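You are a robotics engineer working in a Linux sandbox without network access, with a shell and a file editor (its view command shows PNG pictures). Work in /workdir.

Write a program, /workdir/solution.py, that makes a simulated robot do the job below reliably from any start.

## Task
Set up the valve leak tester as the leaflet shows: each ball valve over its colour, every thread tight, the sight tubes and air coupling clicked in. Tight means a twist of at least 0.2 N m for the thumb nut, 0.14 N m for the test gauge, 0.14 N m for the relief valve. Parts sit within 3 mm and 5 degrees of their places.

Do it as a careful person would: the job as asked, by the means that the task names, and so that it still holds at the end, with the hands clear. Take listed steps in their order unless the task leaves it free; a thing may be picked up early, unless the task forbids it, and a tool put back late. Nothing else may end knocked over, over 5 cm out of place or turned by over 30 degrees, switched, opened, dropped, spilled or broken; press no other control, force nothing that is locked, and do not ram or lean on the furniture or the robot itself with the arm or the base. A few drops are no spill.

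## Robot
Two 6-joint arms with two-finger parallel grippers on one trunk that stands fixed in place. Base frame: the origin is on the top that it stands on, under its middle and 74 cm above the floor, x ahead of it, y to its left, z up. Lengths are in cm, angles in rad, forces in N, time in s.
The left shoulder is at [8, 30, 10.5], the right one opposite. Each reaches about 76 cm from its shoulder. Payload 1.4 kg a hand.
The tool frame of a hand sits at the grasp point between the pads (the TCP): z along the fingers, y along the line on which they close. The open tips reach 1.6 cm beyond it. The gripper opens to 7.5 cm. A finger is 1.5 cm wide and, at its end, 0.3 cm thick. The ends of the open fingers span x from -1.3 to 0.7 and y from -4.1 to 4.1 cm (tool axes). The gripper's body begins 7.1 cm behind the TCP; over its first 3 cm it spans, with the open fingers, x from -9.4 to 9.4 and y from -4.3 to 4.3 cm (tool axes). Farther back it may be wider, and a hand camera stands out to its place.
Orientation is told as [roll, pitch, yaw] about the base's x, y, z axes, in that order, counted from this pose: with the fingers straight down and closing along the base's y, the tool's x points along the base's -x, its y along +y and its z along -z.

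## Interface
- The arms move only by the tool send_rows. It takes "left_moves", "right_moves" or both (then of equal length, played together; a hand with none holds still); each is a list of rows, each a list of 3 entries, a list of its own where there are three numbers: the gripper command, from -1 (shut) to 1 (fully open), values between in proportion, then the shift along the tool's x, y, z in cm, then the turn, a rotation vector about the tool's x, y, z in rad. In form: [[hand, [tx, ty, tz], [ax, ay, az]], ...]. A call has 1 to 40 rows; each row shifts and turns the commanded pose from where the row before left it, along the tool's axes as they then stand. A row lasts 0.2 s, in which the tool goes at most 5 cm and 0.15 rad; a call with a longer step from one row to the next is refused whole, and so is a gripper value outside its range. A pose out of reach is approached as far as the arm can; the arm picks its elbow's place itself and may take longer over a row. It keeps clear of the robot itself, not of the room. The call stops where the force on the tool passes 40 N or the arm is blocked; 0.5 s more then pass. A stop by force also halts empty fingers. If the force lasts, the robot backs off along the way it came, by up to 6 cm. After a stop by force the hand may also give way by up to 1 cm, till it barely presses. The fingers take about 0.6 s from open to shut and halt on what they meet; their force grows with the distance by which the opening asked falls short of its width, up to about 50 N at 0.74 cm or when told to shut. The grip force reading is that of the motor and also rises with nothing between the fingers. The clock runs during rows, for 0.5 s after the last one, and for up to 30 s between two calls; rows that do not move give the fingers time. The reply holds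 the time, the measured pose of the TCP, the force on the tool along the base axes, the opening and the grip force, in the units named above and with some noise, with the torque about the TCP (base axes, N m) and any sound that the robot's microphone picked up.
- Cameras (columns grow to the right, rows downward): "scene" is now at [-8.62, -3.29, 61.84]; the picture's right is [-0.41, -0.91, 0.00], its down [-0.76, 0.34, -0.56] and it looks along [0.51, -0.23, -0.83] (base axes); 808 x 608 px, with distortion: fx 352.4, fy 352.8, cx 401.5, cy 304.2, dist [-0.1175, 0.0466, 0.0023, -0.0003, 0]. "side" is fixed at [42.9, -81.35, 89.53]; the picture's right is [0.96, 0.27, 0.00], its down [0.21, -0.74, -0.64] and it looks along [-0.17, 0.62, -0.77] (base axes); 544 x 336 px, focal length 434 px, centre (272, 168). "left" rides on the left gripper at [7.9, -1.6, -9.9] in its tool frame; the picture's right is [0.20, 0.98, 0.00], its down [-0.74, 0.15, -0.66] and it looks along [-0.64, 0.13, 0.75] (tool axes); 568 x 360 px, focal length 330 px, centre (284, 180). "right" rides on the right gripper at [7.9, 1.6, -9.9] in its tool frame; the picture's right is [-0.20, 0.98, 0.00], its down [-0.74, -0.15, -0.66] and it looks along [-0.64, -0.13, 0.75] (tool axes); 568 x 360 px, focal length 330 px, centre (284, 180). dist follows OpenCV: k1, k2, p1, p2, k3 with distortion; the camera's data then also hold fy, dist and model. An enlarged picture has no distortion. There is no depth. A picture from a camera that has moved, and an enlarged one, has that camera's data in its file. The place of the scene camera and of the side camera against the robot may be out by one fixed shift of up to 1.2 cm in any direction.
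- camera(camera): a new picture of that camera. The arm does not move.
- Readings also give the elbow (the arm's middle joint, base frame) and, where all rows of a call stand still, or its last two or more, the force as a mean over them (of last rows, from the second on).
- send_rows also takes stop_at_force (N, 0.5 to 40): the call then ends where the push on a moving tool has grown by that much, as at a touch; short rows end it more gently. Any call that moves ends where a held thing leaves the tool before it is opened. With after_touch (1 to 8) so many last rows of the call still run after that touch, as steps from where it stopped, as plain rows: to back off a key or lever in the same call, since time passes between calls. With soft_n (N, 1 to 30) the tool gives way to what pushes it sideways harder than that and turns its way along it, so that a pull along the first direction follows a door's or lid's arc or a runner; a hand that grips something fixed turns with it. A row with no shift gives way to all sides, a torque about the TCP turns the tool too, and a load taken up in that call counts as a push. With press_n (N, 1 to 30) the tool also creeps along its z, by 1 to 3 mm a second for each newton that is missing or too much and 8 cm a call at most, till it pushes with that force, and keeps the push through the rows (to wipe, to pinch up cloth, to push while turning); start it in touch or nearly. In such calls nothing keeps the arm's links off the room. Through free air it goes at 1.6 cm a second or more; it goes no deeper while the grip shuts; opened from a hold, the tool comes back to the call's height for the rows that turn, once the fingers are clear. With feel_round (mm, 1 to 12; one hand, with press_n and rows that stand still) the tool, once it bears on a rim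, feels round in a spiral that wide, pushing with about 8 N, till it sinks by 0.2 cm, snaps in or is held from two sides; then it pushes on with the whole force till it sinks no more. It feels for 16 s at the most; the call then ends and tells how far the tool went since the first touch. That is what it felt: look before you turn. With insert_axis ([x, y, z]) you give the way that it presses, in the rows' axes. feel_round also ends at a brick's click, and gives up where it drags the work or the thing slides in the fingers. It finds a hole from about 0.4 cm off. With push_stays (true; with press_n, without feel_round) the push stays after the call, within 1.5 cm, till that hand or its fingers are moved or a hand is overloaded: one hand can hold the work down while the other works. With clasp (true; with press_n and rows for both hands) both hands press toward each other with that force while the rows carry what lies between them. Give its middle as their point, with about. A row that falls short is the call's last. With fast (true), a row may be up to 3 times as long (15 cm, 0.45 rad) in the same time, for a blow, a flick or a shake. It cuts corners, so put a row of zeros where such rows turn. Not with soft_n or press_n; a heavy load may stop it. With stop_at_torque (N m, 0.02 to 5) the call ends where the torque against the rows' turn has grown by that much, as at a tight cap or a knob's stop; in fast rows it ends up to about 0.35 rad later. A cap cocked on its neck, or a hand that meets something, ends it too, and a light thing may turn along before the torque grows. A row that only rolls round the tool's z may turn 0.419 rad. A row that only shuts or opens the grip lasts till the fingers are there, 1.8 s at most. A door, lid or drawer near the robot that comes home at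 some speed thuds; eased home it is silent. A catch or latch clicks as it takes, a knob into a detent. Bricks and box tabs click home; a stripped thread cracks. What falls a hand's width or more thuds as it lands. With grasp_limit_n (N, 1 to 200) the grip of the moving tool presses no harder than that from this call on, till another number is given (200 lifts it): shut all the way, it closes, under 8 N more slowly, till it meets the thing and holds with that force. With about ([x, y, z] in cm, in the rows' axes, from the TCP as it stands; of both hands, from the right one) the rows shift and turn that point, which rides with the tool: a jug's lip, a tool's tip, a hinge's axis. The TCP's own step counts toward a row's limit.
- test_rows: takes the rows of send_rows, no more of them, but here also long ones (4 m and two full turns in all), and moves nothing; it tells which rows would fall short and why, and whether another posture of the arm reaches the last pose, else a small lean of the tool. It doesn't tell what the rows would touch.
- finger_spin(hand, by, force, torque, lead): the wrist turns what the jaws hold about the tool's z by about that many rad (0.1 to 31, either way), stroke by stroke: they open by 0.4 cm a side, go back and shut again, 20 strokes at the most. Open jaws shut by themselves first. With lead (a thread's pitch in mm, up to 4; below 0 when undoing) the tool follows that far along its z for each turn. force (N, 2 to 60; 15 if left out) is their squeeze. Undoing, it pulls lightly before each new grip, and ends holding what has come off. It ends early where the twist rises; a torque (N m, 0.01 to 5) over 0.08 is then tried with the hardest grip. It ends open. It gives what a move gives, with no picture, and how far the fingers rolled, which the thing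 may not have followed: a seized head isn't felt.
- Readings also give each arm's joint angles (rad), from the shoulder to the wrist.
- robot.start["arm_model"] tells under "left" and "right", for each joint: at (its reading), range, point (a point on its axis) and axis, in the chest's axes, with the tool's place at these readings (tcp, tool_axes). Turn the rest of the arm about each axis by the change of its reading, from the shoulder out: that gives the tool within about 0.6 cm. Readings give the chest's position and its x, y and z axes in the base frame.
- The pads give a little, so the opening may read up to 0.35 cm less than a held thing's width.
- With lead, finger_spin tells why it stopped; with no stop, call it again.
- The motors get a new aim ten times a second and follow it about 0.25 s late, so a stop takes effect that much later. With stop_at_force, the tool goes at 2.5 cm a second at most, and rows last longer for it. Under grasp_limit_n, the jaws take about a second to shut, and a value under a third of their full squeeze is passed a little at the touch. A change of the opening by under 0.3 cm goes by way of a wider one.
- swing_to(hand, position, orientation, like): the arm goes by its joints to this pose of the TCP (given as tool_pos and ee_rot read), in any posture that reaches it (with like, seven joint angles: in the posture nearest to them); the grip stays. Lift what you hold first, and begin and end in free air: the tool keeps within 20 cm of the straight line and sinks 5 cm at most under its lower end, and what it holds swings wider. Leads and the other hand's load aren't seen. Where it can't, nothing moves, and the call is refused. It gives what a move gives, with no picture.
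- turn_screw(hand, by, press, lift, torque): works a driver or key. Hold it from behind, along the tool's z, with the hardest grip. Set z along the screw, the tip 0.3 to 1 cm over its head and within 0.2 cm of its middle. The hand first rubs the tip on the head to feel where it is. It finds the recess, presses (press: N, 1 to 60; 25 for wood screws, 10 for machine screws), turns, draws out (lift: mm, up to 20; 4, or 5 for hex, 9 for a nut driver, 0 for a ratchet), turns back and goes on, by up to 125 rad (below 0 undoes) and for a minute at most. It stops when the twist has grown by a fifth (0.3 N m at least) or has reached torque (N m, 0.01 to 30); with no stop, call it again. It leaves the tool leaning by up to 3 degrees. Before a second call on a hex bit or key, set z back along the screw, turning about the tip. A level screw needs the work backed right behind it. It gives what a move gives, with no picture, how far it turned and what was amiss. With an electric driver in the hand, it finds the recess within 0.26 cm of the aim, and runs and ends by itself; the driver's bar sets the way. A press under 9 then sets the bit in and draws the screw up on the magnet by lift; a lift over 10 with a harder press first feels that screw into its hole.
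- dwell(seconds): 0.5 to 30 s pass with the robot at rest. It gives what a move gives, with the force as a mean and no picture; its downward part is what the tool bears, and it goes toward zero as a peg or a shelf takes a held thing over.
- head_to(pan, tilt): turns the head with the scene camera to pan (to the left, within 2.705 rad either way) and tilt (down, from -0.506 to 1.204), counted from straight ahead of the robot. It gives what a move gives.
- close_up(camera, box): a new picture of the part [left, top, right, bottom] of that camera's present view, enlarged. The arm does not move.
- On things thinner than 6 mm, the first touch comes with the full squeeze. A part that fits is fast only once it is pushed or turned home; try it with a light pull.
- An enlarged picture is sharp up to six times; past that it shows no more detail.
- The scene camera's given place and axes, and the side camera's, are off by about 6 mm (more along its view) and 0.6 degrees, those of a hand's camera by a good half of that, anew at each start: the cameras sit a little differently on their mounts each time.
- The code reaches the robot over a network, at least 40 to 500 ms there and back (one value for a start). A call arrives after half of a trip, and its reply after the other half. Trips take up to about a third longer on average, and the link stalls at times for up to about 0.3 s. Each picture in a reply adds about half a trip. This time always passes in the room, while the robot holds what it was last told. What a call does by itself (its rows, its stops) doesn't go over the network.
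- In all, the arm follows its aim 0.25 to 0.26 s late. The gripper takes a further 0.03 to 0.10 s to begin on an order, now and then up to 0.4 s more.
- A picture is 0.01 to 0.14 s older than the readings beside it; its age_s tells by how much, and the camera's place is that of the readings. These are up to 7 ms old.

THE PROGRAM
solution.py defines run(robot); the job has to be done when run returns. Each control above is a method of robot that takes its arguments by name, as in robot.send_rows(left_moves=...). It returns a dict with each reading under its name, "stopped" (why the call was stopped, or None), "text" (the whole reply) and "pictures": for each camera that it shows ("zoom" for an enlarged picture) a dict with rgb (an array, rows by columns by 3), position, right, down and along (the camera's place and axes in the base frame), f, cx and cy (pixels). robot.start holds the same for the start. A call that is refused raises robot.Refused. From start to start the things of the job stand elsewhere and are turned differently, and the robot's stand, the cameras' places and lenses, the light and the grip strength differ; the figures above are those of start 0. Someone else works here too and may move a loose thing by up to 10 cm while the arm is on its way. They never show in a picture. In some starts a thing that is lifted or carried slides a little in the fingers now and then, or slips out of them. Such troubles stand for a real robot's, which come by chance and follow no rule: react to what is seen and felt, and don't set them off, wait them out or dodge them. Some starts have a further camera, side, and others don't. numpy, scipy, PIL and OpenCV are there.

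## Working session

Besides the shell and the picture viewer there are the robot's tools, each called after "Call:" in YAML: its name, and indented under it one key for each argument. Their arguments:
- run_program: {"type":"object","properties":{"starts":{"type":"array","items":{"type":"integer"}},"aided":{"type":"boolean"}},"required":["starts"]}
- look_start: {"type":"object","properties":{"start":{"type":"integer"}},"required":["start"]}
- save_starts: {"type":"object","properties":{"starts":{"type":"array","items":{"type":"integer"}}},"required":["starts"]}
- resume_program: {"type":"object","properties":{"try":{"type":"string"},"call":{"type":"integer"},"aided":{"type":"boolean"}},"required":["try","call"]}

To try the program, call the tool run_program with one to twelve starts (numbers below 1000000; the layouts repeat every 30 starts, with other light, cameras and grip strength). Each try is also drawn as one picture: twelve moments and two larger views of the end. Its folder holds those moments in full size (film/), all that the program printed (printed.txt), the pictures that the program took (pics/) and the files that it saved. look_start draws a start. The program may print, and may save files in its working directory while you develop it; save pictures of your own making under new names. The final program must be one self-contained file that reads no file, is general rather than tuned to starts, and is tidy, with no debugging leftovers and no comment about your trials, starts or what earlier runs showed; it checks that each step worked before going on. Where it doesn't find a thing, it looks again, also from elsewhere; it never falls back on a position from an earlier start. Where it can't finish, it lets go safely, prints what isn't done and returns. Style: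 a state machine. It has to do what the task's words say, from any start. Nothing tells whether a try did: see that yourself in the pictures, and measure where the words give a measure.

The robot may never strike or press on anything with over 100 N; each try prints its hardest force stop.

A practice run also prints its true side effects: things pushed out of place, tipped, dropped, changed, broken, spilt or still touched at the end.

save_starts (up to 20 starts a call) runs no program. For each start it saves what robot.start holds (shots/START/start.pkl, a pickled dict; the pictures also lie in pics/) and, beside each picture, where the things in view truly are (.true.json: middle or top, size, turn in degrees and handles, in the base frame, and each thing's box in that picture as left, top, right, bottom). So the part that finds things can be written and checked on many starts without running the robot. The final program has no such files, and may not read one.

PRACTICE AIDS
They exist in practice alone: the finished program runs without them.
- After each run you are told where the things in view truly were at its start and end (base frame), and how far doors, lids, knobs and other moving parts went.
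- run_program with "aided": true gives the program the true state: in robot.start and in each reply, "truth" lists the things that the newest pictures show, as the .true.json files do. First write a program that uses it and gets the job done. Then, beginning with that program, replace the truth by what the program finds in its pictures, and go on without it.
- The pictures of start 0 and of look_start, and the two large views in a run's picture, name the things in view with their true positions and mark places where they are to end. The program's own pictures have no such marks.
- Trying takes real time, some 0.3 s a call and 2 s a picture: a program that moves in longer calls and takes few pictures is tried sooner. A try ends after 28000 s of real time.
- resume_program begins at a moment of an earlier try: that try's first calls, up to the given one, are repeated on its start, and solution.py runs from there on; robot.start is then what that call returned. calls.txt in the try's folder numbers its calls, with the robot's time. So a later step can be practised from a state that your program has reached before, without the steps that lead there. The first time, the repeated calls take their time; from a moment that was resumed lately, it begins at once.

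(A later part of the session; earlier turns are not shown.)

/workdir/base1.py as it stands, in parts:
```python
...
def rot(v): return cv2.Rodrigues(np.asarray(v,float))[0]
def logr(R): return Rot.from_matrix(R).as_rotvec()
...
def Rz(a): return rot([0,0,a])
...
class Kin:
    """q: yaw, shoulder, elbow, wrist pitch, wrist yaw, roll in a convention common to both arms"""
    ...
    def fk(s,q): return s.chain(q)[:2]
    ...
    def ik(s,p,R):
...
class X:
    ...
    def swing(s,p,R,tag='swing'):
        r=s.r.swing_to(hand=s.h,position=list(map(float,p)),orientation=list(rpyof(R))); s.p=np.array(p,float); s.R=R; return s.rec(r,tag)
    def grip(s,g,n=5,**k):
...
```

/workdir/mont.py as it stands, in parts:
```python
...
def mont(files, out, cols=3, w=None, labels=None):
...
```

View /workdir/tmp/a.png

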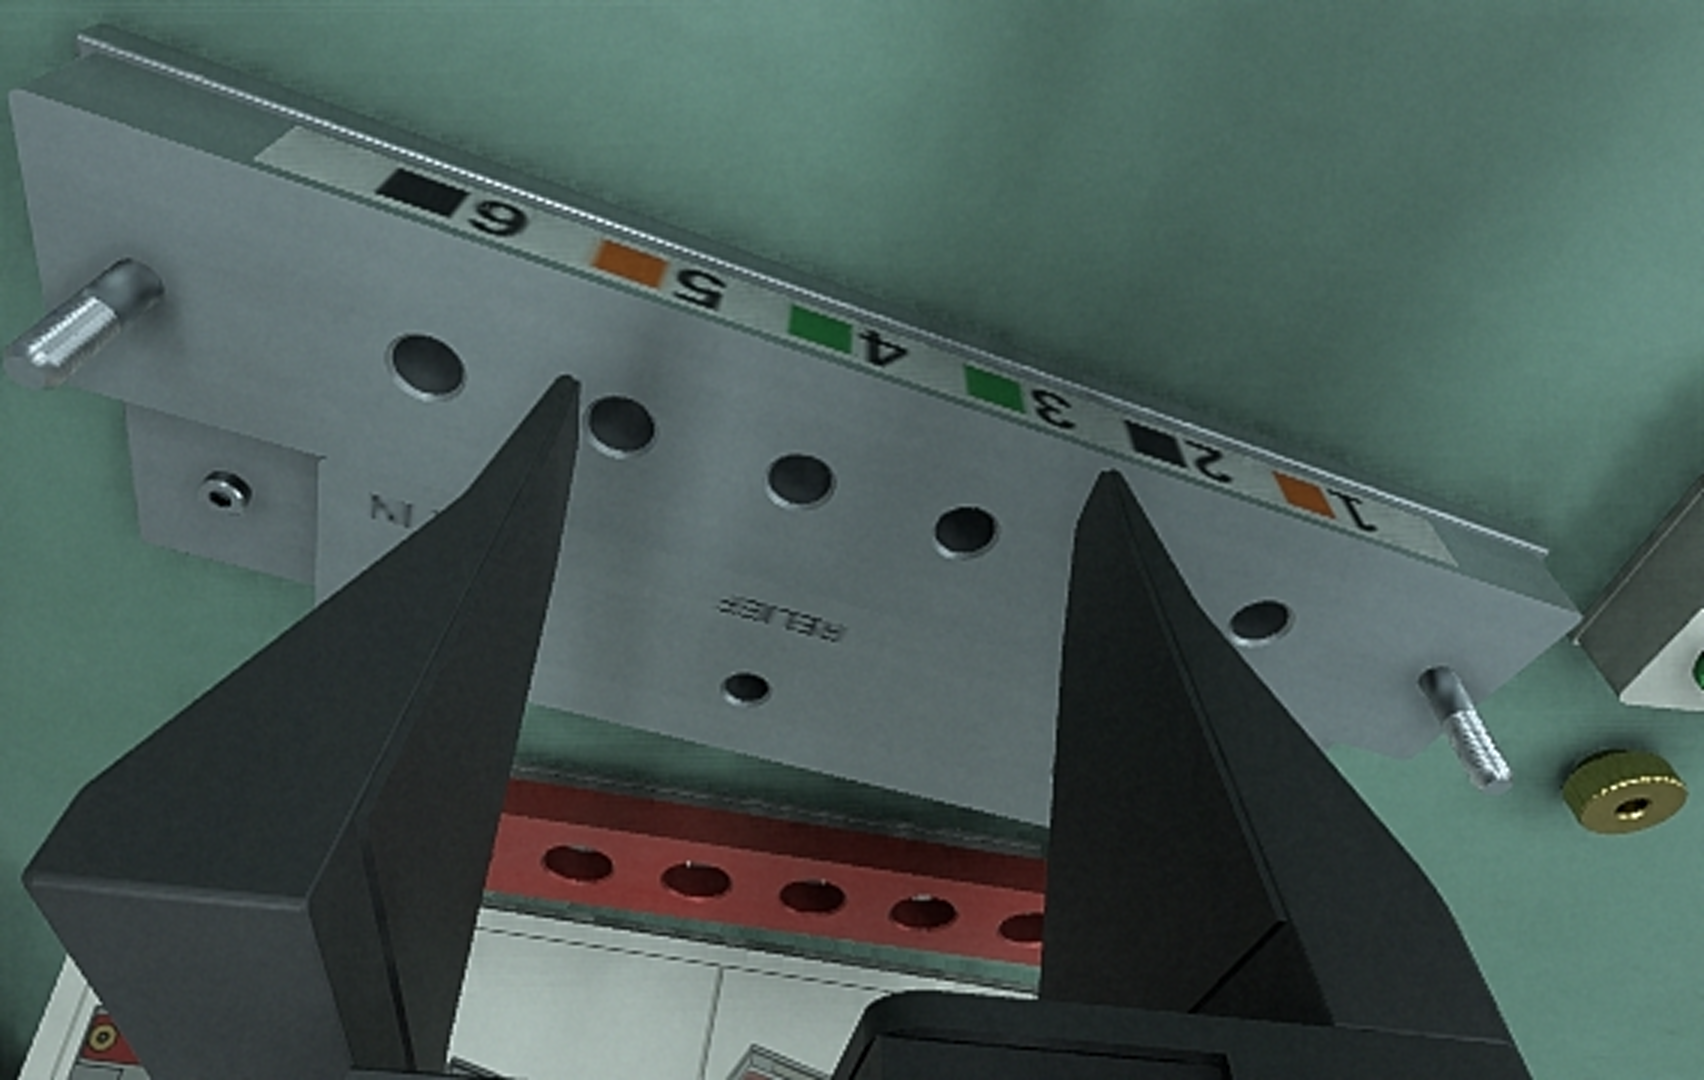

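View /workdir/tmp/b.png

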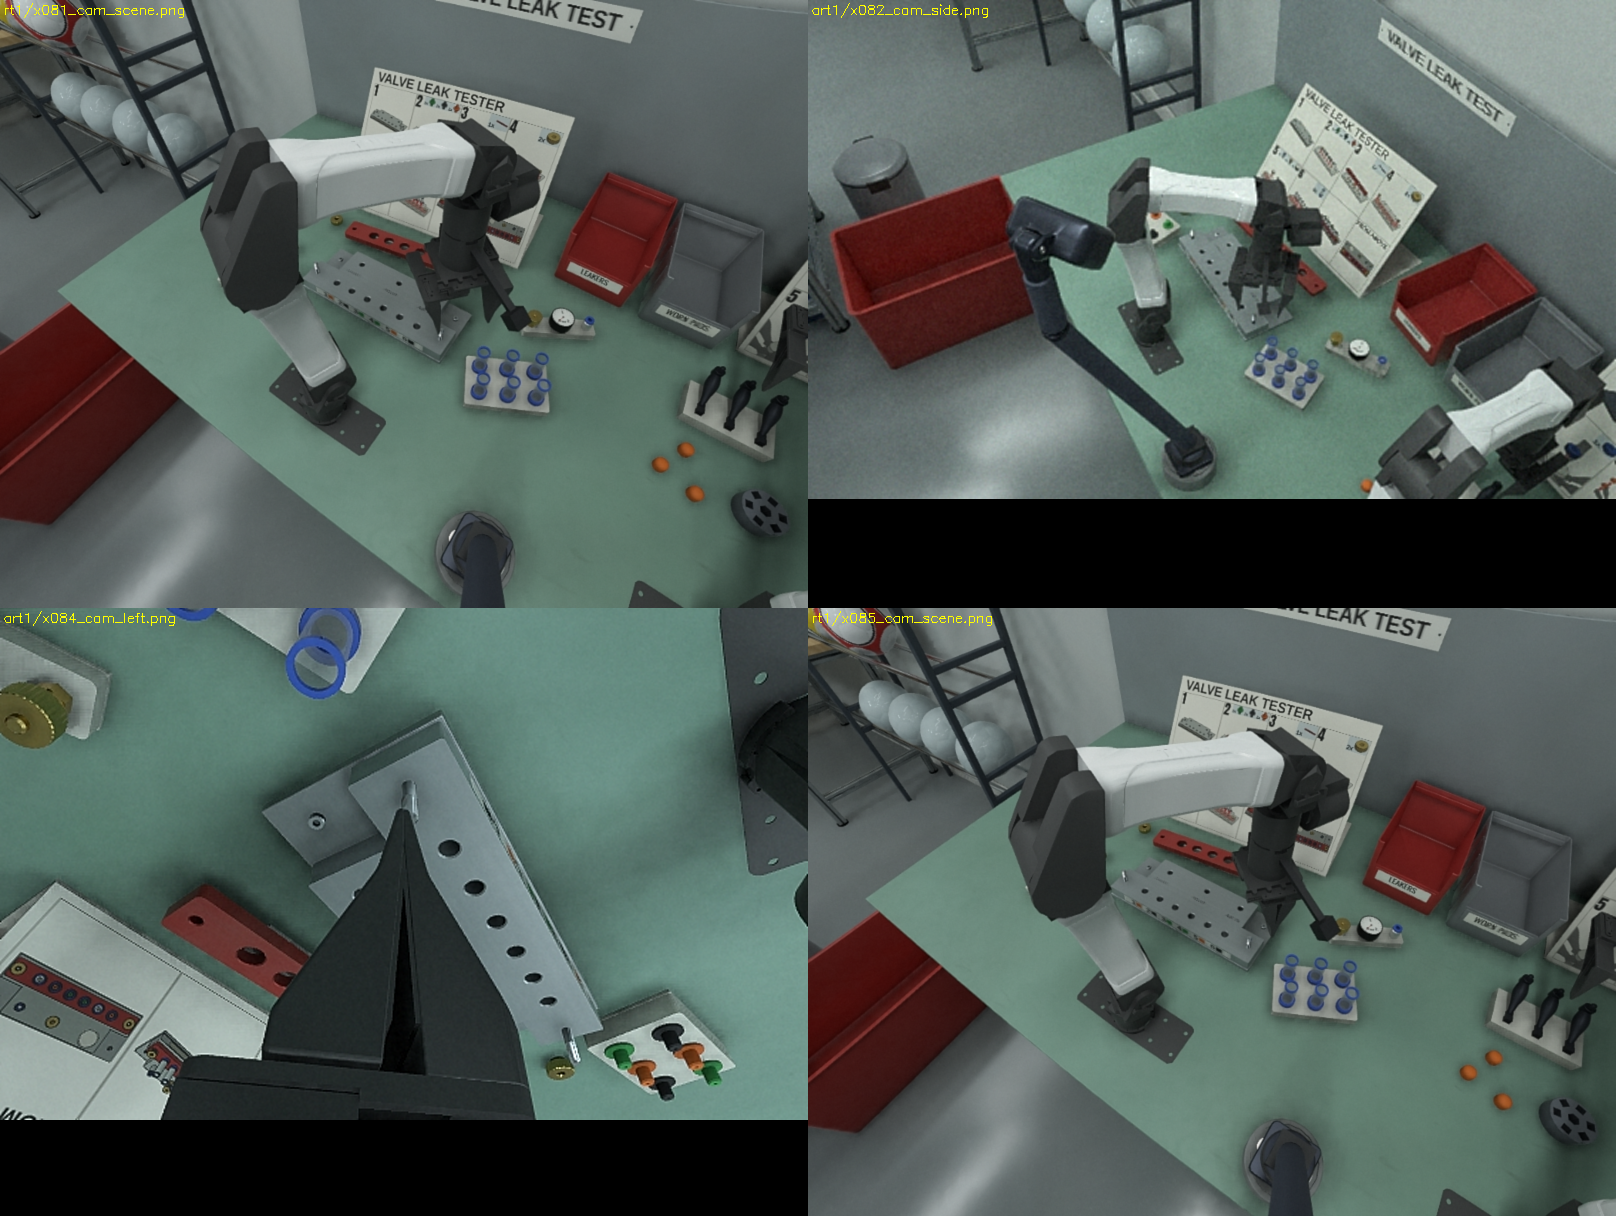

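```bash
cd /workdir && cat > vis0.py <<'E'
from base1 import *
from scipy.spatial import ConvexHull
from scipy.optimize import least_squares
import json
def frame(p=(0,0,0),R=None):
    T=np.eye(4); T[:3,3]=p
    if R is not None: T[:3,:3]=R
    return T
def twist(v): return frame(v[:3],rot(v[3:6]))
def inv(T): return frame(-T[:3,:3].T@T[:3,3],T[:3,:3].T)
def ap(T,P): return np.asarray(P)@T[:3,:3].T+T[:3,3]
def flat(x,y,yaw=0.,z=0.): return frame([x,y,z],Rz(yaw))
class View:
    def __init__(s,pic,rgb=None):
        rgb=pic['rgb'] if rgb is None else rgb
        s.f,s.c=pic['f'],np.array([pic['cx']-.5,pic['cy']-.5])
        if 'dist' in pic:
            K=np.array([[s.f,0,s.c[0]],[0,pic['fy'],s.c[1]],[0,0,1]]); K2=K.copy(); K2[1,1]=s.f
            rgb=cv2.undistort(rgb,K,np.array(pic['dist'],float),None,K2)
        U,_,V=np.linalg.svd(np.array([pic['right'],pic['down'],pic['along']]).T)
        s.T=frame(pic['position'],U@V); s.rgb=rgb; s.h,s.w=rgb.shape[:2]
        s.img=cv2.GaussianBlur(np.sqrt(rgb.astype(np.float32)/255),(0,0),0.7)
    def px(s,P): return P[...,:2]/np.maximum(P[...,2:],1e-3)*s.f+s.c
    def ray(s,uv): uv=np.asarray(uv,float); return np.concatenate([(uv-s.c)/s.f,np.ones(uv.shape[:-1]+(1,))],-1)
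def hull(P,shrink=.03):
    e=np.unique(np.round(ConvexHull(P).equations,5),axis=0); e[:,3]+=shrink; return e
class Shape:
    def __init__(s): s.P=[];s.D=[];s.L=[];s.solids=[];s.cones=[]
    def line(s,a,b,trim=.25,step=.25):
        a,b=np.array(a,float),np.array(b,float); L=np.linalg.norm(b-a); d=(b-a)/L
        n=max(1,int(round((L-2*trim)/step))) if s.N is None else s.N.pop(0); s.L.append(n)
        t=trim+(np.arange(n)+.5)/n*(L-2*trim); s.P.append(a+t[:,None]*d); s.D.append(np.tile(d,(n,1))); return s
    N=None
    def circle(s,r,z,c=(0,0),n=32):
        a=np.arange(n)*2*np.pi/n; u=np.c_[np.cos(a),np.sin(a),0*a]
        s.P.append(u*r+[c[0],c[1],z]); s.D.append(np.c_[-u[:,1],u[:,0],0*a]); return s
    def box(s,x0,x1,y0,y1,z0,z1):
        s.solids.append(np.array([[-1,0,0,x0+.03],[1,0,0,-x1+.03],[0,-1,0,y0+.03],[0,1,0,-y1+.03],[0,0,-1,z0+.03],[0,0,1,-z1+.03]],float)); return s
    def cyl(s,r,z0,z1,c=(0,0),side=True,solid=True,n=6):
        if solid:
            a=np.arange(20)*np.pi/10; e=np.c_[np.cos(a),np.sin(a),0*a,-(r*.985-.02)-np.cos(a)*c[0]-np.sin(a)*c[1]]
            s.solids.append(np.vstack([e,[0,0,-1,z0+.02],[0,0,1,-z1+.02]]))
        if side: s.cones.append((r,z0,z1,np.array(c,float),n))
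        return s
    def loop(s,pts,z,**k):
        for a,b in zip(pts,pts[1:]+pts[:1]): s.line([*a,z],[*b,z],**k)
        return s
    def edges(s,eye):
        P,D=list(s.P),list(s.D)
        for r,z0,z1,c,n in s.cones:
            v=eye[:2]-c; d=np.linalg.norm(v); a0=np.arctan2(v[1],v[0]); da=np.arccos(min(1,r/d))
            z=z0+(np.arange(n)+1)/(n+1)*(z1-z0)
            for a in (a0-da,a0+da):
                P.append(np.c_[np.tile(c+r*np.array([np.cos(a),np.sin(a)]),(n,1)),z]); D.append(np.tile([0,0,1.],(n,1)))
        return np.vstack(P),np.vstack(D)
def hidden(P,things):
    """P in camera frame; things: (shape, T camera<-shape)"""
    out=np.zeros(len(P),bool)
    for sh,T in things:
        Ti=inv(T); eye=Ti[:3,3]; d=P@Ti[:3,:3].T
        for e in sh.solids:
            a=e[:,:3]@eye+e[:,3]; b=d@e[:,:3].T
            with np.errstate(divide='ignore',invalid='ignore'): t=-a/b
            t0=np.where(b<0,t,0).max(1); t1=np.where(b>0,t,1).min(1)
            out|=(np.maximum(t0,0)<np.minimum(t1,1))
    return out
def visible(v,sh,T,things,mask=None):
    P,D=sh.edges(inv(T)[:3,3]); Q=ap(T,P); uv=v.px(Q)
    ok=(Q[:,2]>2)&(uv>3).all(1)&(uv<[v.w-4,v.h-4]).all(1)
    ok[ok]=~hidden(Q[ok],things)
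    if mask is not None: ok[ok]=~mask[uv[ok,1].round().astype(int),uv[ok,0].round().astype(int)]
    t=v.px(ap(T,P+D*.01))-uv; t/=np.linalg.norm(t,axis=1)[:,None]+1e-9
    return ok,uv,np.c_[-t[:,1],t[:,0]]
def profiles(v,uv,n,L):
    k=np.arange(-2*L-2,2*L+3)*.5; t=np.c_[n[:,1],-n[:,0]]; acc=0
    for o in (-1,0,1):
        q=(uv[:,None]+o*t[:,None]+k[None,:,None]*n[:,None]).astype(np.float32)
        acc=acc+cv2.remap(v.img,q[...,0],q[...,1],cv2.INTER_LINEAR,borderMode=cv2.BORDER_REPLICATE)/3
    g=(acc[:,2:]-acc[:,:-2]); m=g.mean(2,keepdims=True)
    return k[1:-1],np.sqrt(m[...,0]**2+4*((g-m)**2).mean(2))
def snap(v,uv,n,sig):
    k,g=profiles(v,uv,n,int(np.ceil(2.5*sig)))
    a,b,c=g[:,:-2],g[:,1:-1],g[:,2:]; pk=(b>=a)&(b>c)
    off=k[1:-1]+.25*(a-c)/np.minimum(a-2*b+c,-1e-9)*pk
    w=pk*(b**2/(b**2+.015**2))*np.exp(-.5*(off/sig)**2); j=w.argmax(1); i=np.arange(len(uv))
    return off[i,j],w[i,j]
def draw(v,items,sc=2):
    im=cv2.resize(v.rgb[:,:,::-1],None,fx=sc,fy=sc,interpolation=cv2.INTER_CUBIC)
    for uv,col in items:
        for p in uv: cv2.circle(im,tuple(np.round(((p+.5)*sc-.5)*16).astype(int)),12,col,-1,cv2.LINE_AA,4)
    return im
def load(run):
    out=[]
    for i,d in enumerate(pickle.load(open(f'/workdir/runs/{run}/log.pkl','rb'))):
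        for k,p in d['pics'].items():
            v=View(p,cv2.imread(f'/workdir/runs/{run}/'+p['file'])[:,:,::-1].copy()); v.d=d; v.name=p['file']; v.cam=k; v.i=i; out.append(v)
    return out
E
cat > geo1.py <<'E'
from vis0 import *; from mont import mont
G=dict(h=3.0,hb=.5,L=15.4,W=2.8,L2=10.85,W2=8.8,px0=-7.77,px1=1.06,px2=8.47,py=6.45,rh=.68,rp=.58,st=13.9,rs=.4,zs=5.6,bL=15.7,bW0=3.0,bW1=9.1,sx=13.6,sy=6.65)
def manifold(g,N=None):
    s=Shape(); s.N=None if N is None else list(N); h=g['h'];L=g['L'];W=g['W'];L2=g['L2'];W2=g['W2']
    s.loop([(-L,-W),(L,-W),(L,W),(L2,W),(L2,W2),(-L2,W2),(-L2,W),(-L,W)],h,trim=.4,step=.4)
    s.loop([(-g['bL'],-g['bW0']),(g['bL'],-g['bW0']),(g['bL'],g['bW1']),(-g['bL'],g['bW1'])],g['hb'],trim=.4,step=.6)
    for i in range(6): s.circle(g['rh'],h,(3.6*(i-2.5),0),n=20)
    for i in range(3): s.circle(g['rp'],h,(g[f'px{i}'],g['py']),n=20)
    for k in (-1,1):
        s.cyl(g['rs'],h,g['zs'],(k*g['st'],0)); s.circle(g['rs'],h,(k*g['st'],0),n=12); s.circle(.4,g['hb']+.3,(k*g['sx'],g['sy']),n=12)
    s.box(-L,L,-W,W,0,h).box(-L2,L2,0,W2,0,h)
    return s
if __name__=='__main__':
    V=[v for v in load('005_start1')]
    v=V[-4]; print(v.name)
    def hit(v,uv,z):
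        d=v.T[:3,:3]@v.ray(uv); p=v.T[:3,3]; return p+d*(z-p[2])/d[2]
    v=[v for v in V if 'x059' in v.name][0]
    img=np.array([(427,367),(620,427),(800,480),(965,532),(1262,622),(747,688),(125,285),(1440,682),(12,90),(1580,615)])/3.-.33
    obj=np.array([(9,0,3),(5.4,0,3),(1.8,0,3),(-1.8,0,3),(-9,0,3),(1.06,6.45,3),(13.9,0,3),(-13.9,0,3),(15.4,-2.8,3),(-15.4,-2.8,3)])
    K=np.array([[v.f,0,v.c[0]],[0,v.f,v.c[1]],[0,0,1]])
    _,r,t=cv2.solvePnP(obj,img,K,None,flags=cv2.SOLVEPNP_IPPE); T=frame(t.ravel(),rot(r.ravel())); M=v.T@T
    print(np.round(M,3),np.round(v.px(ap(T,obj))-img,1))
    pickle.dump(M,open('tmp/M.pkl','wb'))
    sh=manifold(G); ims=[]
    for v in V[:16]:
        T=inv(v.T)@M; ok,uv,n=visible(v,sh,T,[(sh,T)]); ims.append(draw(v,[(uv[ok],(0,0,255))],1))
    mont(ims,'tmp/a.png',4,500)
E
python3 geo1.py
```

```text
x081_cam_scene.png
[[-0.004  1.     0.028 26.209]
 [-0.999 -0.003 -0.043 34.286]
 [-0.043 -0.029  0.999 -0.427]
 [ 0.     0.     0.     1.   ]] [[-1.1  0.6]
 [-1.8 -0. ]
 [-2.5  0.4]
 [-2.3 -0.2]
 [-1.1  0.3]
 [-1.3 -1.7]
 [ 5.  -0.8]
 [ 0.8 -1.1]
 [ 0.3  2.2]
 [ 4.6  1.1]]
```

View /workdir/tmp/a.png

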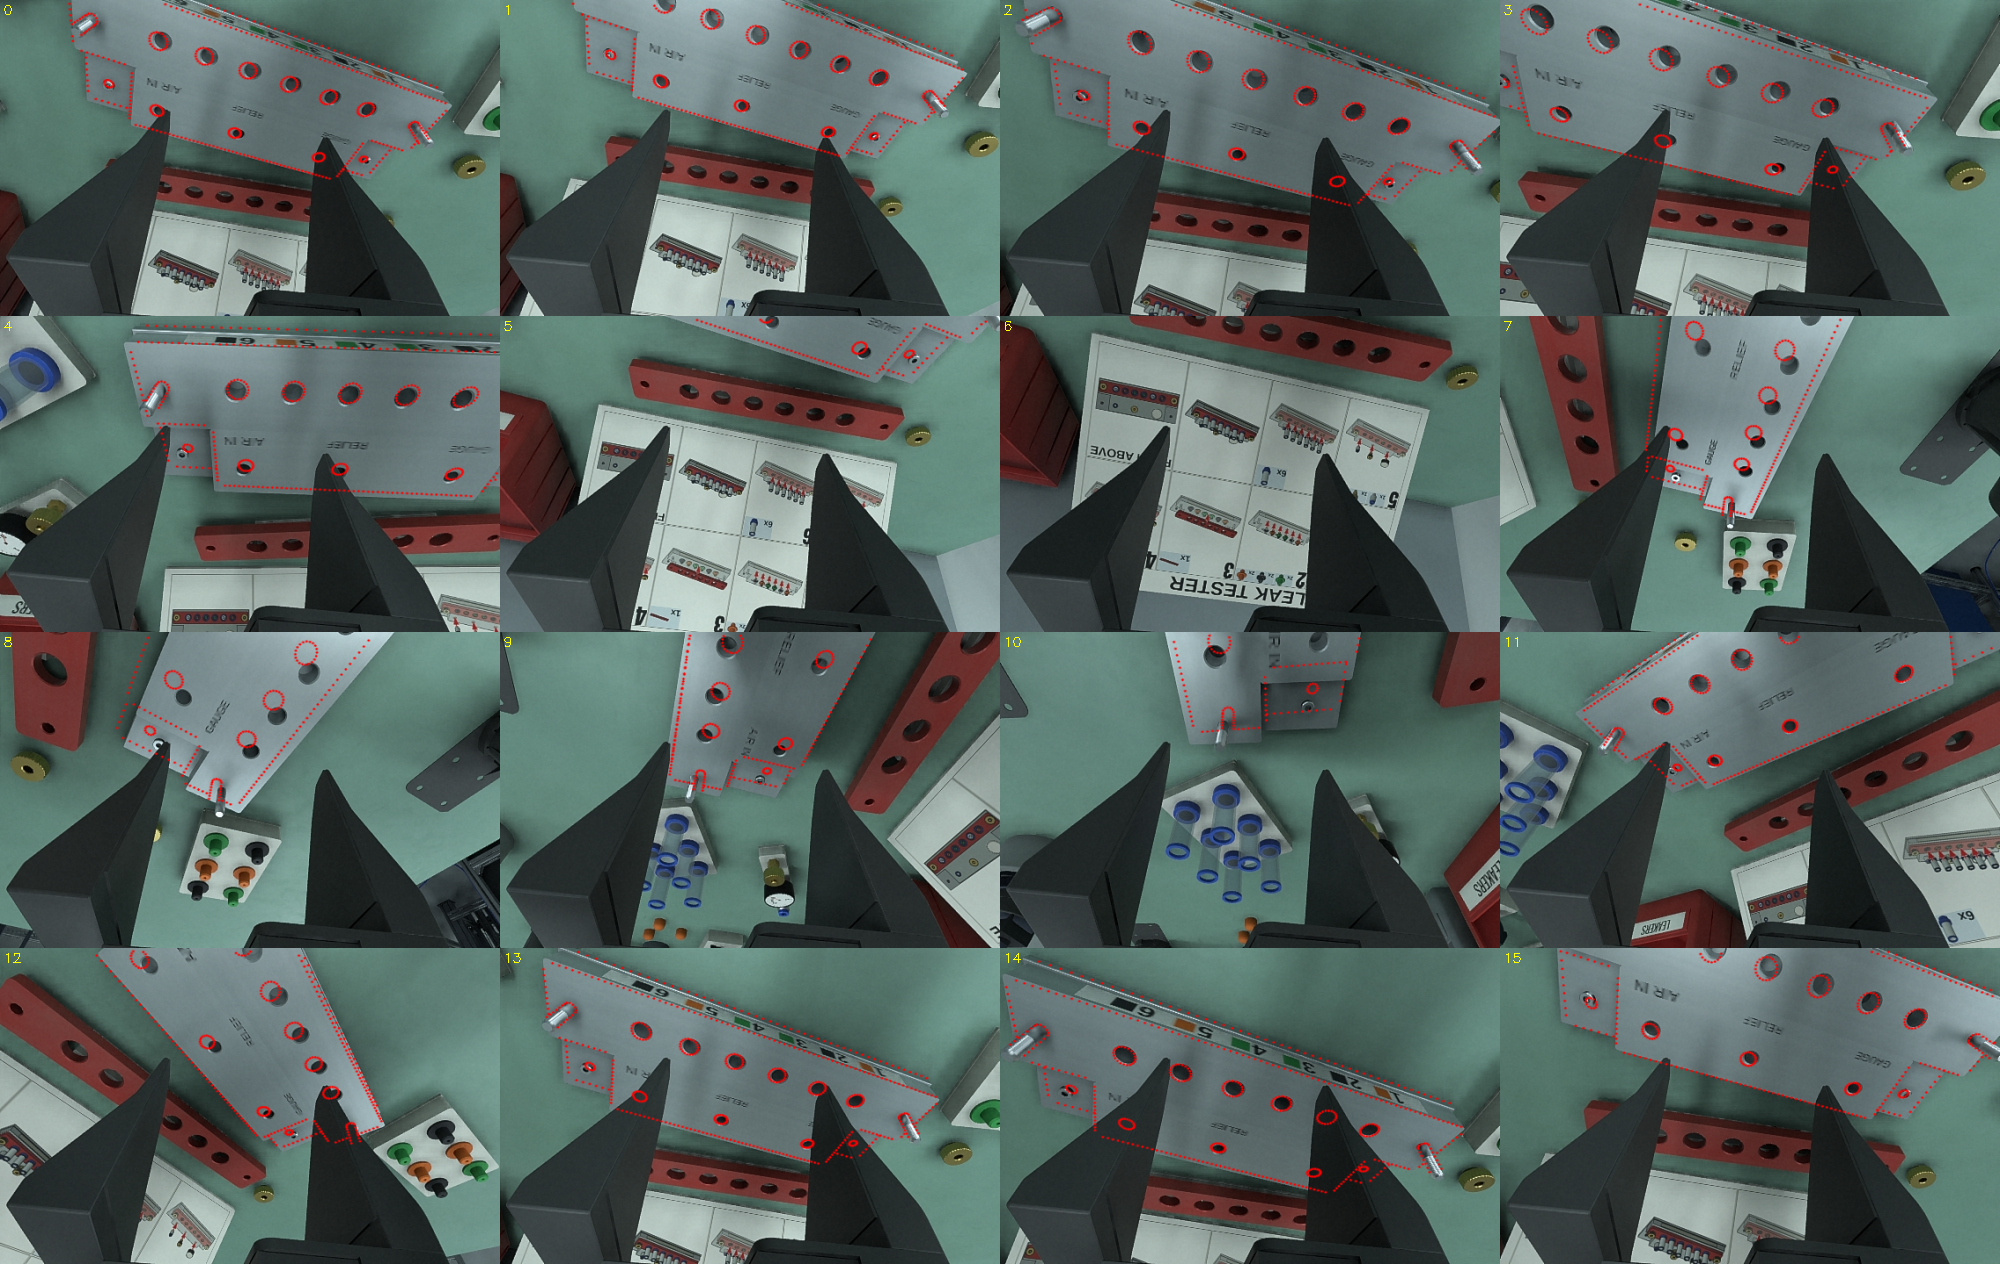

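```bash
cd /workdir && cat >> vis0.py <<'E'
def darkmask(v,thr=75,grow=4):
    g=cv2.GaussianBlur(v.rgb.max(2),(0,0),1.2)<thr
    g=cv2.morphologyEx(g.astype(np.uint8),cv2.MORPH_OPEN,np.ones((3,3)))
    n,l=cv2.connectedComponents(g); keep=[k for k in np.unique(l[-3]) if k and (l==k).sum()>3000]
    return cv2.dilate(np.isin(l,keep).astype(np.uint8),np.ones((2*grow+1,)*2))>0
def shift_search(v,uv,n,R,mask=None):
    gx=cv2.Sobel(v.img,cv2.CV_32F,1,0)/8; gy=cv2.Sobel(v.img,cv2.CV_32F,0,1)/8
    b=(np.round(np.arctan2(n[:,1],n[:,0])/np.pi*8).astype(int))%8; S=np.zeros((2*R+1,2*R+1))
    for k in range(8):
        c,s=np.cos(k*np.pi/8),np.sin(k*np.pi/8); g=np.sqrt(((gx*c+gy*s)**2).mean(2)); o=np.sqrt(((gy*c-gx*s)**2).mean(2))
        g=np.maximum(g-o,0); g=g/(g+.01)
        if mask is not None: g[mask]=0
        g=np.pad(cv2.GaussianBlur(g,(0,0),1.5),R)
        for x,y in uv[b==k].round().astype(int): S+=g[y:y+2*R+1,x:x+2*R+1]
    y,x=np.unravel_index(S.argmax(),S.shape); return np.array([x-R,y-R]),S.max()/len(uv)
def refine(v,sh,T,mask=None,sigs=(5,4,3,2,2,1.3,1,1),R=0,prior=(1,1,1,.05,.05,.05),others=()):
    if R:
        ok,uv,n=visible(v,sh,T,[(sh,T)],mask); d,_=shift_search(v,uv[ok],n[ok],R,mask); m=uv[ok].mean(0)
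        a,b=v.ray(m),v.ray(m+d); a/=np.linalg.norm(a); b/=np.linalg.norm(b); T=frame(R=rot(np.cross(a,b)))@T
    for sig in sigs:
        ok,uv,n=visible(v,sh,T,[(sh,T)]+list(others),mask); P=sh.edges(inv(T)[:3,3])[0][ok]; uv,n=uv[ok],n[ok]
        off,w=snap(v,uv,n,sig); c=P.mean(0); C=frame(c)
        J=np.array([((v.px(ap(T@C@twist(e*1e-4)@inv(C),P))-uv)*n).sum(1)/1e-4 for e in np.eye(6)]).T
        d=np.linalg.solve(J.T@(J*w[:,None])/sig**2+np.diag(1/np.array(prior)**2),J.T@(w*off)/sig**2); T=T@C@twist(d)@inv(C)
    return T,w.mean()
def bundle(obs,make,G,free,sigs=(2,1.5,1,1,.8,.8),verbose=True):
    """obs: list of [view,T,mask]"""
    G=dict(G); N=make(G).L
    for sig in sigs:
        sh=make(G,N); A=np.eye(len(free))/.5**2; b=np.zeros(len(free)); keep=[]; shs=[make({**G,k:G[k]+1e-4},N) for k in free]; tot=[]
        for o in obs:
            v,T,mask=o[:3]; eye=inv(T)[:3,3]; ok,uv,n=visible(v,sh,T,[(sh,T)],mask); P=sh.edges(eye)[0][ok]; uv,n=uv[ok],n[ok]
            off,w=snap(v,uv,n,sig)
            J=np.array([((v.px(ap(T@twist(e*1e-4),P))-uv)*n).sum(1)/1e-4 for e in np.eye(6)]).T
            Jg=np.array([((v.px(ap(T,s2.edges(eye)[0][ok]))-uv)*n).sum(1)/1e-4 for s2 in shs]).T
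            pr=o[3] if len(o)>3 else [1,1,1,.05,.05,.05]
            H=np.linalg.inv(J.T@(J*w[:,None])+np.diag(1/np.array(pr)**2)); B=J.T@(Jg*w[:,None]); g=J.T@(w*off)
            A+=Jg.T@(Jg*w[:,None])-B.T@H@B; b+=Jg.T@(w*off)-B.T@H@g; keep.append((H,B,g)); tot.append((w.mean(),np.sqrt((w*off**2).sum()/w.sum())))
        d=np.linalg.solve(A,b)
        for k,x in zip(free,d): G[k]+=x
        for o,(H,B,g) in zip(obs,keep): o[1]=o[1]@twist(H@(g-B@d))
        if verbose: print(sig,np.round(np.mean(tot,0),3))
    sd=np.sqrt(np.diag(np.linalg.inv(A)))
    if verbose: print({k:f'{G[k]:.3f}±{s:.3f}' for k,s in zip(free,sd)})
    return G
E
cat > geo2.py <<'E'
from geo1 import *
V=[v for v in load('005_start1') if v.cam=='left']; M=pickle.load(open('tmp/M.pkl','rb'))
G.update(L=15.5,W=2.9,zs=6.2)
sh=manifold(G); obs=[]
for v in V:
    T=inv(v.T)@M; m=darkmask(v); ok,uv,n=visible(v,sh,T,[(sh,T)],m)
    if ok.sum()<100: continue
    T,q=refine(v,sh,T,m,R=30); print(v.name,ok.sum(),round(q,2)); obs.append([v,T,m])
for it in range(2):
    G=bundle(obs,manifold,G,[k for k in G if k not in('h','zs')]); sh=manifold(G)
    for o in obs: o[1],q=refine(o[0],sh,o[1],o[2],R=10); print(round(q,2),end=' ')
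pickle.dump((G,[(o[0].name,o[1],o[0].T,o[0].d['q']) for o in obs]),open('tmp/obs1.pkl','wb'))
ims=[]
for v,T,m in obs:
    ok,uv,n=visible(v,sh,T,[(sh,T)],m); ims.append(draw(v,[(uv[ok],(0,0,255))],2))
mont(ims,'tmp/a.png',5,400); mont([ims[0],ims[4],ims[6],ims[-2]],'tmp/b.png',2,1000)
E
python3 geo2.py
```

```text
x031_cam_left.png 397 0.7
x033_cam_left.png 379 0.76
x035_cam_left.png 373 0.63
x037_cam_left.png 318 0.68
x039_cam_left.png 345 0.69
x041_cam_left.png 123 0.77
x045_cam_left.png 230 0.84
x047_cam_left.png 207 0.8
x049_cam_left.png 222 0.68
x051_cam_left.png 114 0.74
x053_cam_left.png 271 0.71
x055_cam_left.png 264 0.81
x057_cam_left.png 383 0.65
x059_cam_left.png 354 0.6
x061_cam_left.png 321 0.72
x063_cam_left.png 349 0.67
x065_cam_left.png 162 0.74
x069_cam_left.png 222 0.74
x071_cam_left.png 276 0.8
x073_cam_left.png 128 0.72
x077_cam_left.png 272 0.73
x079_cam_left.png 214 0.67
x084_cam_left.png 365 0.8
2 [0.848 0.754]
1.5 [0.859 0.545]
1 [0.822 0.443]
1 [0.832 0.419]
0.8 [0.797 0.386]
0.8 [0.797 0.383]
{'hb': '0.891±0.013', 'L': '15.482±0.010', 'W': '2.836±0.003', 'L2': '10.857±0.008', 'W2': '8.890±0.012', 'px0': '-7.791±0.010', 'px1': '1.015±0.008', 'px2': '8.413±0.009', 'py': '6.407±0.008', 'rh': '0.642±0.002', 'rp': '0.523±0.003', 'st': '13.858±0.009', 'rs': '0.371±0.004', 'bL': '15.669±0.014', 'bW0': '2.962±0.005', 'bW1': '9.069±0.016', 'sx': '13.467±0.013', 'sy': '6.524±0.014'}
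0.8 0.83 0.78 0.84 0.85 0.87 0.88 0.86 0.82 0.84 0.85 0.83 0.82 0.8 0.8 0.84 0.8 0.88 0.86 0.82 0.84 0.83 0.87 2 [0.899 0.482]
1.5 [0.881 0.456]
1 [0.835 0.415]
1 [0.837 0.41 ]
0.8 [0.8   0.381]
0.8 [0.801 0.378]
{'hb': '0.927±0.012', 'L': '15.477±0.010', 'W': '2.830±0.003', 'L2': '10.854±0.008', 'W2': '8.887±0.012', 'px0': '-7.791±0.010', 'px1': '1.015±0.008', 'px2': '8.412±0.009', 'py': '6.404±0.008', 'rh': '0.639±0.002', 'rp': '0.523±0.003', 'st': '13.859±0.009', 'rs': '0.371±0.004', 'bL': '15.646±0.013', 'bW0': '2.970±0.005', 'bW1': '9.039±0.015', 'sx': '13.463±0.013', 'sy': '6.491±0.014'}
0.81 0.83 0.79 0.84 0.85 0.87 0.87 0.86 0.82 0.84 0.85 0.81 0.82 0.81 0.8 0.85 0.8 0.88 0.86 0.83 0.85 0.79 0.88 
```

View /workdir/tmp/b.png

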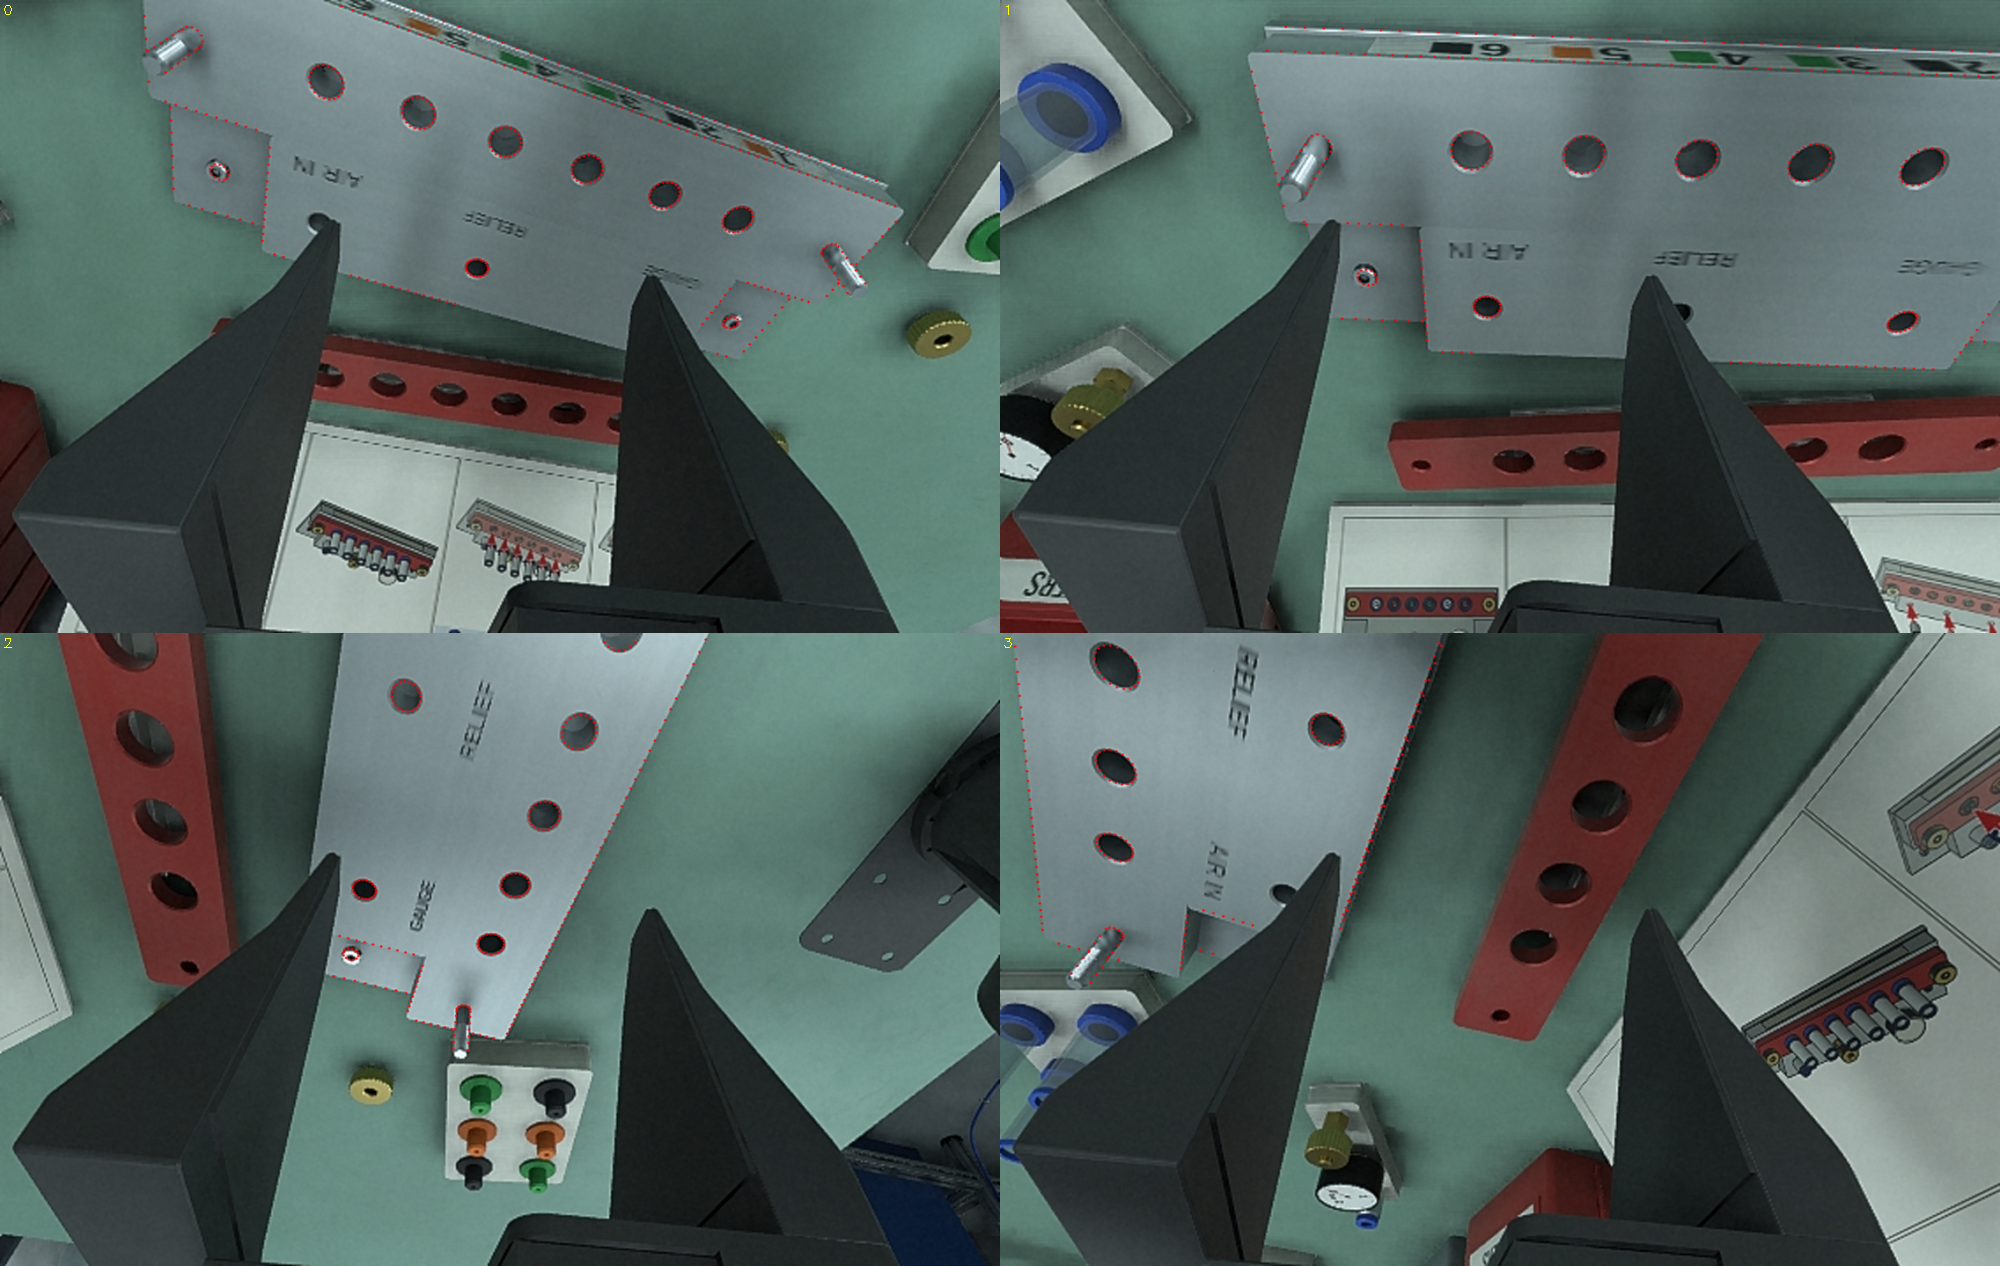

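```bash
cd /workdir && cat > cal1.py <<'E'
from vis0 import *
G,obs=pickle.load(open('tmp/obs1.pkl','rb')); M0=pickle.load(open('tmp/M.pkl','rb'))
K=Kin('left')
L=pickle.load(open('runs/005_start1/log.pkl','rb'))
Xs=[inv(frame(*K.fk(q)))@Tr for n,T,Tr,q in obs]
X0=frame(np.mean([x[:3,3] for x in Xs],0),Rot.from_matrix([x[:3,:3] for x in Xs]).mean().as_matrix()); print(np.round(X0,4))
def v6(T): return np.r_[T[:3,3],logr(T[:3,:3])]
M=flat(26.2,34.3,-np.pi/2)
data=[]
for n,T,Tr,q in obs:
    tool=Tr@inv(X0); q=K.ik(tool[:3,3],tool[:3,:3]); true=M@inv(T)@inv(X0)
    qt=K.ik(true[:3,3],true[:3,:3])
    d=L[int(n[1:4])]; qe=q-K.ik(*d['cmd'])
    data.append((q,inv(T)@inv(X0),qe))
    print(n[:4],np.round(q,2),'dp',np.round(true[:3,3]-tool[:3,3],2),'dr(world)',np.round(np.degrees(logr(true[:3,:3]@tool[:3,:3].T)),1),'dr(tool)',np.round(np.degrees(logr(tool[:3,:3].T@true[:3,:3])),1),'dq',np.round((qt-q)*1000).astype(int),np.round(qe*1000).astype(int))
pickle.dump(data,open('tmp/cal1.pkl','wb'))
E
python3 cal1.py
```

```text
[[ 0.2043 -0.7385 -0.6426  7.8933]
 [ 0.9789  0.1539  0.1344 -1.6169]
 [-0.0003 -0.6565  0.7543 -9.8618]
 [ 0.      0.      0.      1.    ]]
x031 [ 0.11 -0.17  1.88  1.42  1.57  0.  ] dp [0.   0.03 0.51] dr(world) [-1.4 -0.1  0.9] dr(tool) [ 1.4  0.  -0.9] dq [ 22   3 -22  20 -24  -6] [-5  3 -1 -9 -2  0]
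x033 [ 0.1  -0.07  1.76  1.45  1.57 -0.  ] dp [0.11 0.12 0.52] dr(world) [-1.3  0.3  1.3] dr(tool) [ 1.2  0.4 -1.3] dq [ 22  14 -32  26 -22   0] [ 7 -7 14 -9 -3 -1]
x035 [ 0.1  -0.09  2.01  1.23  1.57 -0.  ] dp [0.08 0.11 0.52] dr(world) [-1.4  0.5  1.1] dr(tool) [ 1.4  0.7 -1.1] dq [ 23  13 -30  30 -24  -4] [ 3 10 -9  8 -2 -1]
x037 [ 0.33 -0.06  1.98  1.22  1.57 -0.24] dp [ 0.16 -0.12  0.49] dr(world) [-1.6  0.1  1. ] dr(tool) [ 1.6  0.3 -1. ] dq [ 13  13 -31  29 -25   4] [-4 -8 10  4  2 10]
x039 [-0.19 -0.08  2.    1.22  1.56 -0.  ] dp [0.04 0.39 0.56] dr(world) [-1.   0.9  1.1] dr(tool) [ 1.1  0.7 -1.1] dq [ 32   8 -28  32 -19 -14] [ 5  7 -7  2 -8 -5]
x041 [ 0.08 -0.18  1.69  1.34  1.57 -0.  ] dp [-0.2   0.07  0.33] dr(world) [-1.6  0.2  0.4] dr(tool) [ 1.4  0.3 -0.8] dq [ 24   2 -16  20 -31  -9] [-6  4 13 -9  2 -1]
x045 [ 0.36 -0.16  1.9   1.39  1.58  1.3 ] dp [ 0.65 -0.43  0.58] dr(world) [-1.6 -0.1  0.8] dr(tool) [-0.1  1.6 -0.9] dq [ -8  24 -39  23 -26  23] [ -7  -3 -10  -3   4  -4]
x047 [ 0.6  -0.1   1.92  1.31  1.58  1.32] dp [ 0.76 -0.48  0.63] dr(world) [-1.9 -0.9  0.8] dr(tool) [ 0.2  2.1 -0.8] dq [ -8  16 -33  22 -36  22] [-7 -6 -8  8  6 -4]
x049 [-0.18 -0.16  1.92  1.38  1.57 -1.3 ] dp [0.3  0.72 0.36] dr(world) [-0.9  0.4  1.3] dr(tool) [ 0.5 -0.9 -1.3] dq [ 46  16 -30  19 -17 -24] [  9   5   3 -10  -5   3]
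x051 [-0.53 -0.13  1.96  1.3   1.57 -1.31] dp [0.53 0.94 0.37] dr(world) [-0.3  1.2  1.1] dr(tool) [ 1.1 -0.6 -1.1] dq [ 56  18 -32  30 -14 -36] [  1 -13   4  -1  -6   5]
x053 [-0.04 -0.08  1.85  1.37  1.57 -0.69] dp [0.09 0.41 0.44] dr(world) [-1.2  0.3  0.8] dr(tool) [ 1.1 -0.5 -0.8] dq [ 31  10 -28  24 -21 -18] [ -5 -10  14  -9   2 -11]
x055 [ 0.2  -0.07  1.84  1.37  1.58  0.58] dp [ 0.34 -0.23  0.5 ] dr(world) [-1.2  0.4  0.9] dr(tool) [ 0.6  1.1 -0.9] dq [  3  20 -35  26 -20  12] [-5 -6 11 -6  4 -5]
x057 [ 0.13 -0.25  2.06  1.34  1.57  0.01] dp [-0.07  0.08  0.45] dr(world) [-1.3 -0.2  1.2] dr(tool) [ 1.4 -0.  -1.2] dq [ 28  -2 -16  18 -23  -7] [ 3 11 -7  5  3  7]
x059 [ 0.13 -0.25  2.21  1.18  1.57  0.  ] dp [-0.01  0.09  0.44] dr(world) [-1.4 -0.1  1.2] dr(tool) [ 1.4  0.1 -1.2] dq [ 28  -1 -16  19 -24  -8] [  3  -3 -11  10   2   5]
x061 [ 0.09  0.13  1.73  1.37  1.57 -0.  ] dp [0.2  0.2  0.56] dr(world) [-1.3  0.2  1.3] dr(tool) [ 1.4  0.3 -1.1] dq [ 22  12 -35  28 -22  -2] [  5 -10  14 -13   1  -2]
x063 [ 0.59  0.01  1.84  1.3   1.58 -0.77] dp [0.17 0.   0.39] dr(world) [-1.8 -0.6  1. ] dr(tool) [ 1.7 -1.  -1. ] dq [ 18  15 -33  27 -33  -2] [ -5  13 -10   9   5   3]
x065 [ 0.72  0.04  1.8   1.3   1.57 -0.01] dp [ 0.47 -0.45  0.47] dr(world) [-1.6 -0.4  1.1] dr(tool) [ 1.5  0.8 -1.1] dq [ -4  14 -30  30 -26  23] [-6 -4  9  3  3 -9]
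x069 [-0.59 -0.04  1.85  1.33  1.57 -0.  ] dp [0.06 0.74 0.55] dr(world) [-0.3  1.2  1.1] dr(tool) [ 1.   0.8 -1.1] dq [ 39   0 -19  34 -16 -20] [ 3  4  1 -5 -5 -1]
x071 [-0.41 -0.13  1.93  1.34  1.57  1.01] dp [-0.05  0.04  0.48] dr(world) [-0.3  0.4  0.8] dr(tool) [ 0.   0.5 -0.8] dq [  7  -1 -17  21  -8   6] [ -1   6  -1  -5  -3 -16]
x073 [-0.84  0.04  1.77  1.34  1.57  0.01] dp [0.08 0.95 0.68] dr(world) [-0.1  1.2  1. ] dr(tool) [ 0.9  0.8 -1. ] dq [ 38 -12 -12  38 -16 -20] [ 6 -8 15 -1 -3  6]
x077 [0.25 0.23 1.6  1.32 1.58 1.35] dp [ 0.7  -0.28  0.71] dr(world) [-1.8  0.2  0.9] dr(tool) [-0.3  1.8 -0.9] dq [  2  32 -63  43 -30  14] [ -7  17  -9  -4   5 -14]
x079 [-0.    0.22  1.61  1.32  1.57 -1.37] dp [0.06 0.91 1.01] dr(world) [-1.1 -1.3  1.3] dr(tool) [-1.  -1.4 -1.3] dq [ 38 -14 -27  19 -20 -15] [ 6  7  3 -3 -1 -2]
x084 [-0.47 -0.14  1.9   1.38  1.57  1.3 ] dp [-0.06 -0.07  0.65] dr(world) [-0.3  0.2  0.9] dr(tool) [ 0.1  0.4 -0.9] dq [  2  -2 -23  25  -7  14] [  2   0   5  -7  -1 -10]
```

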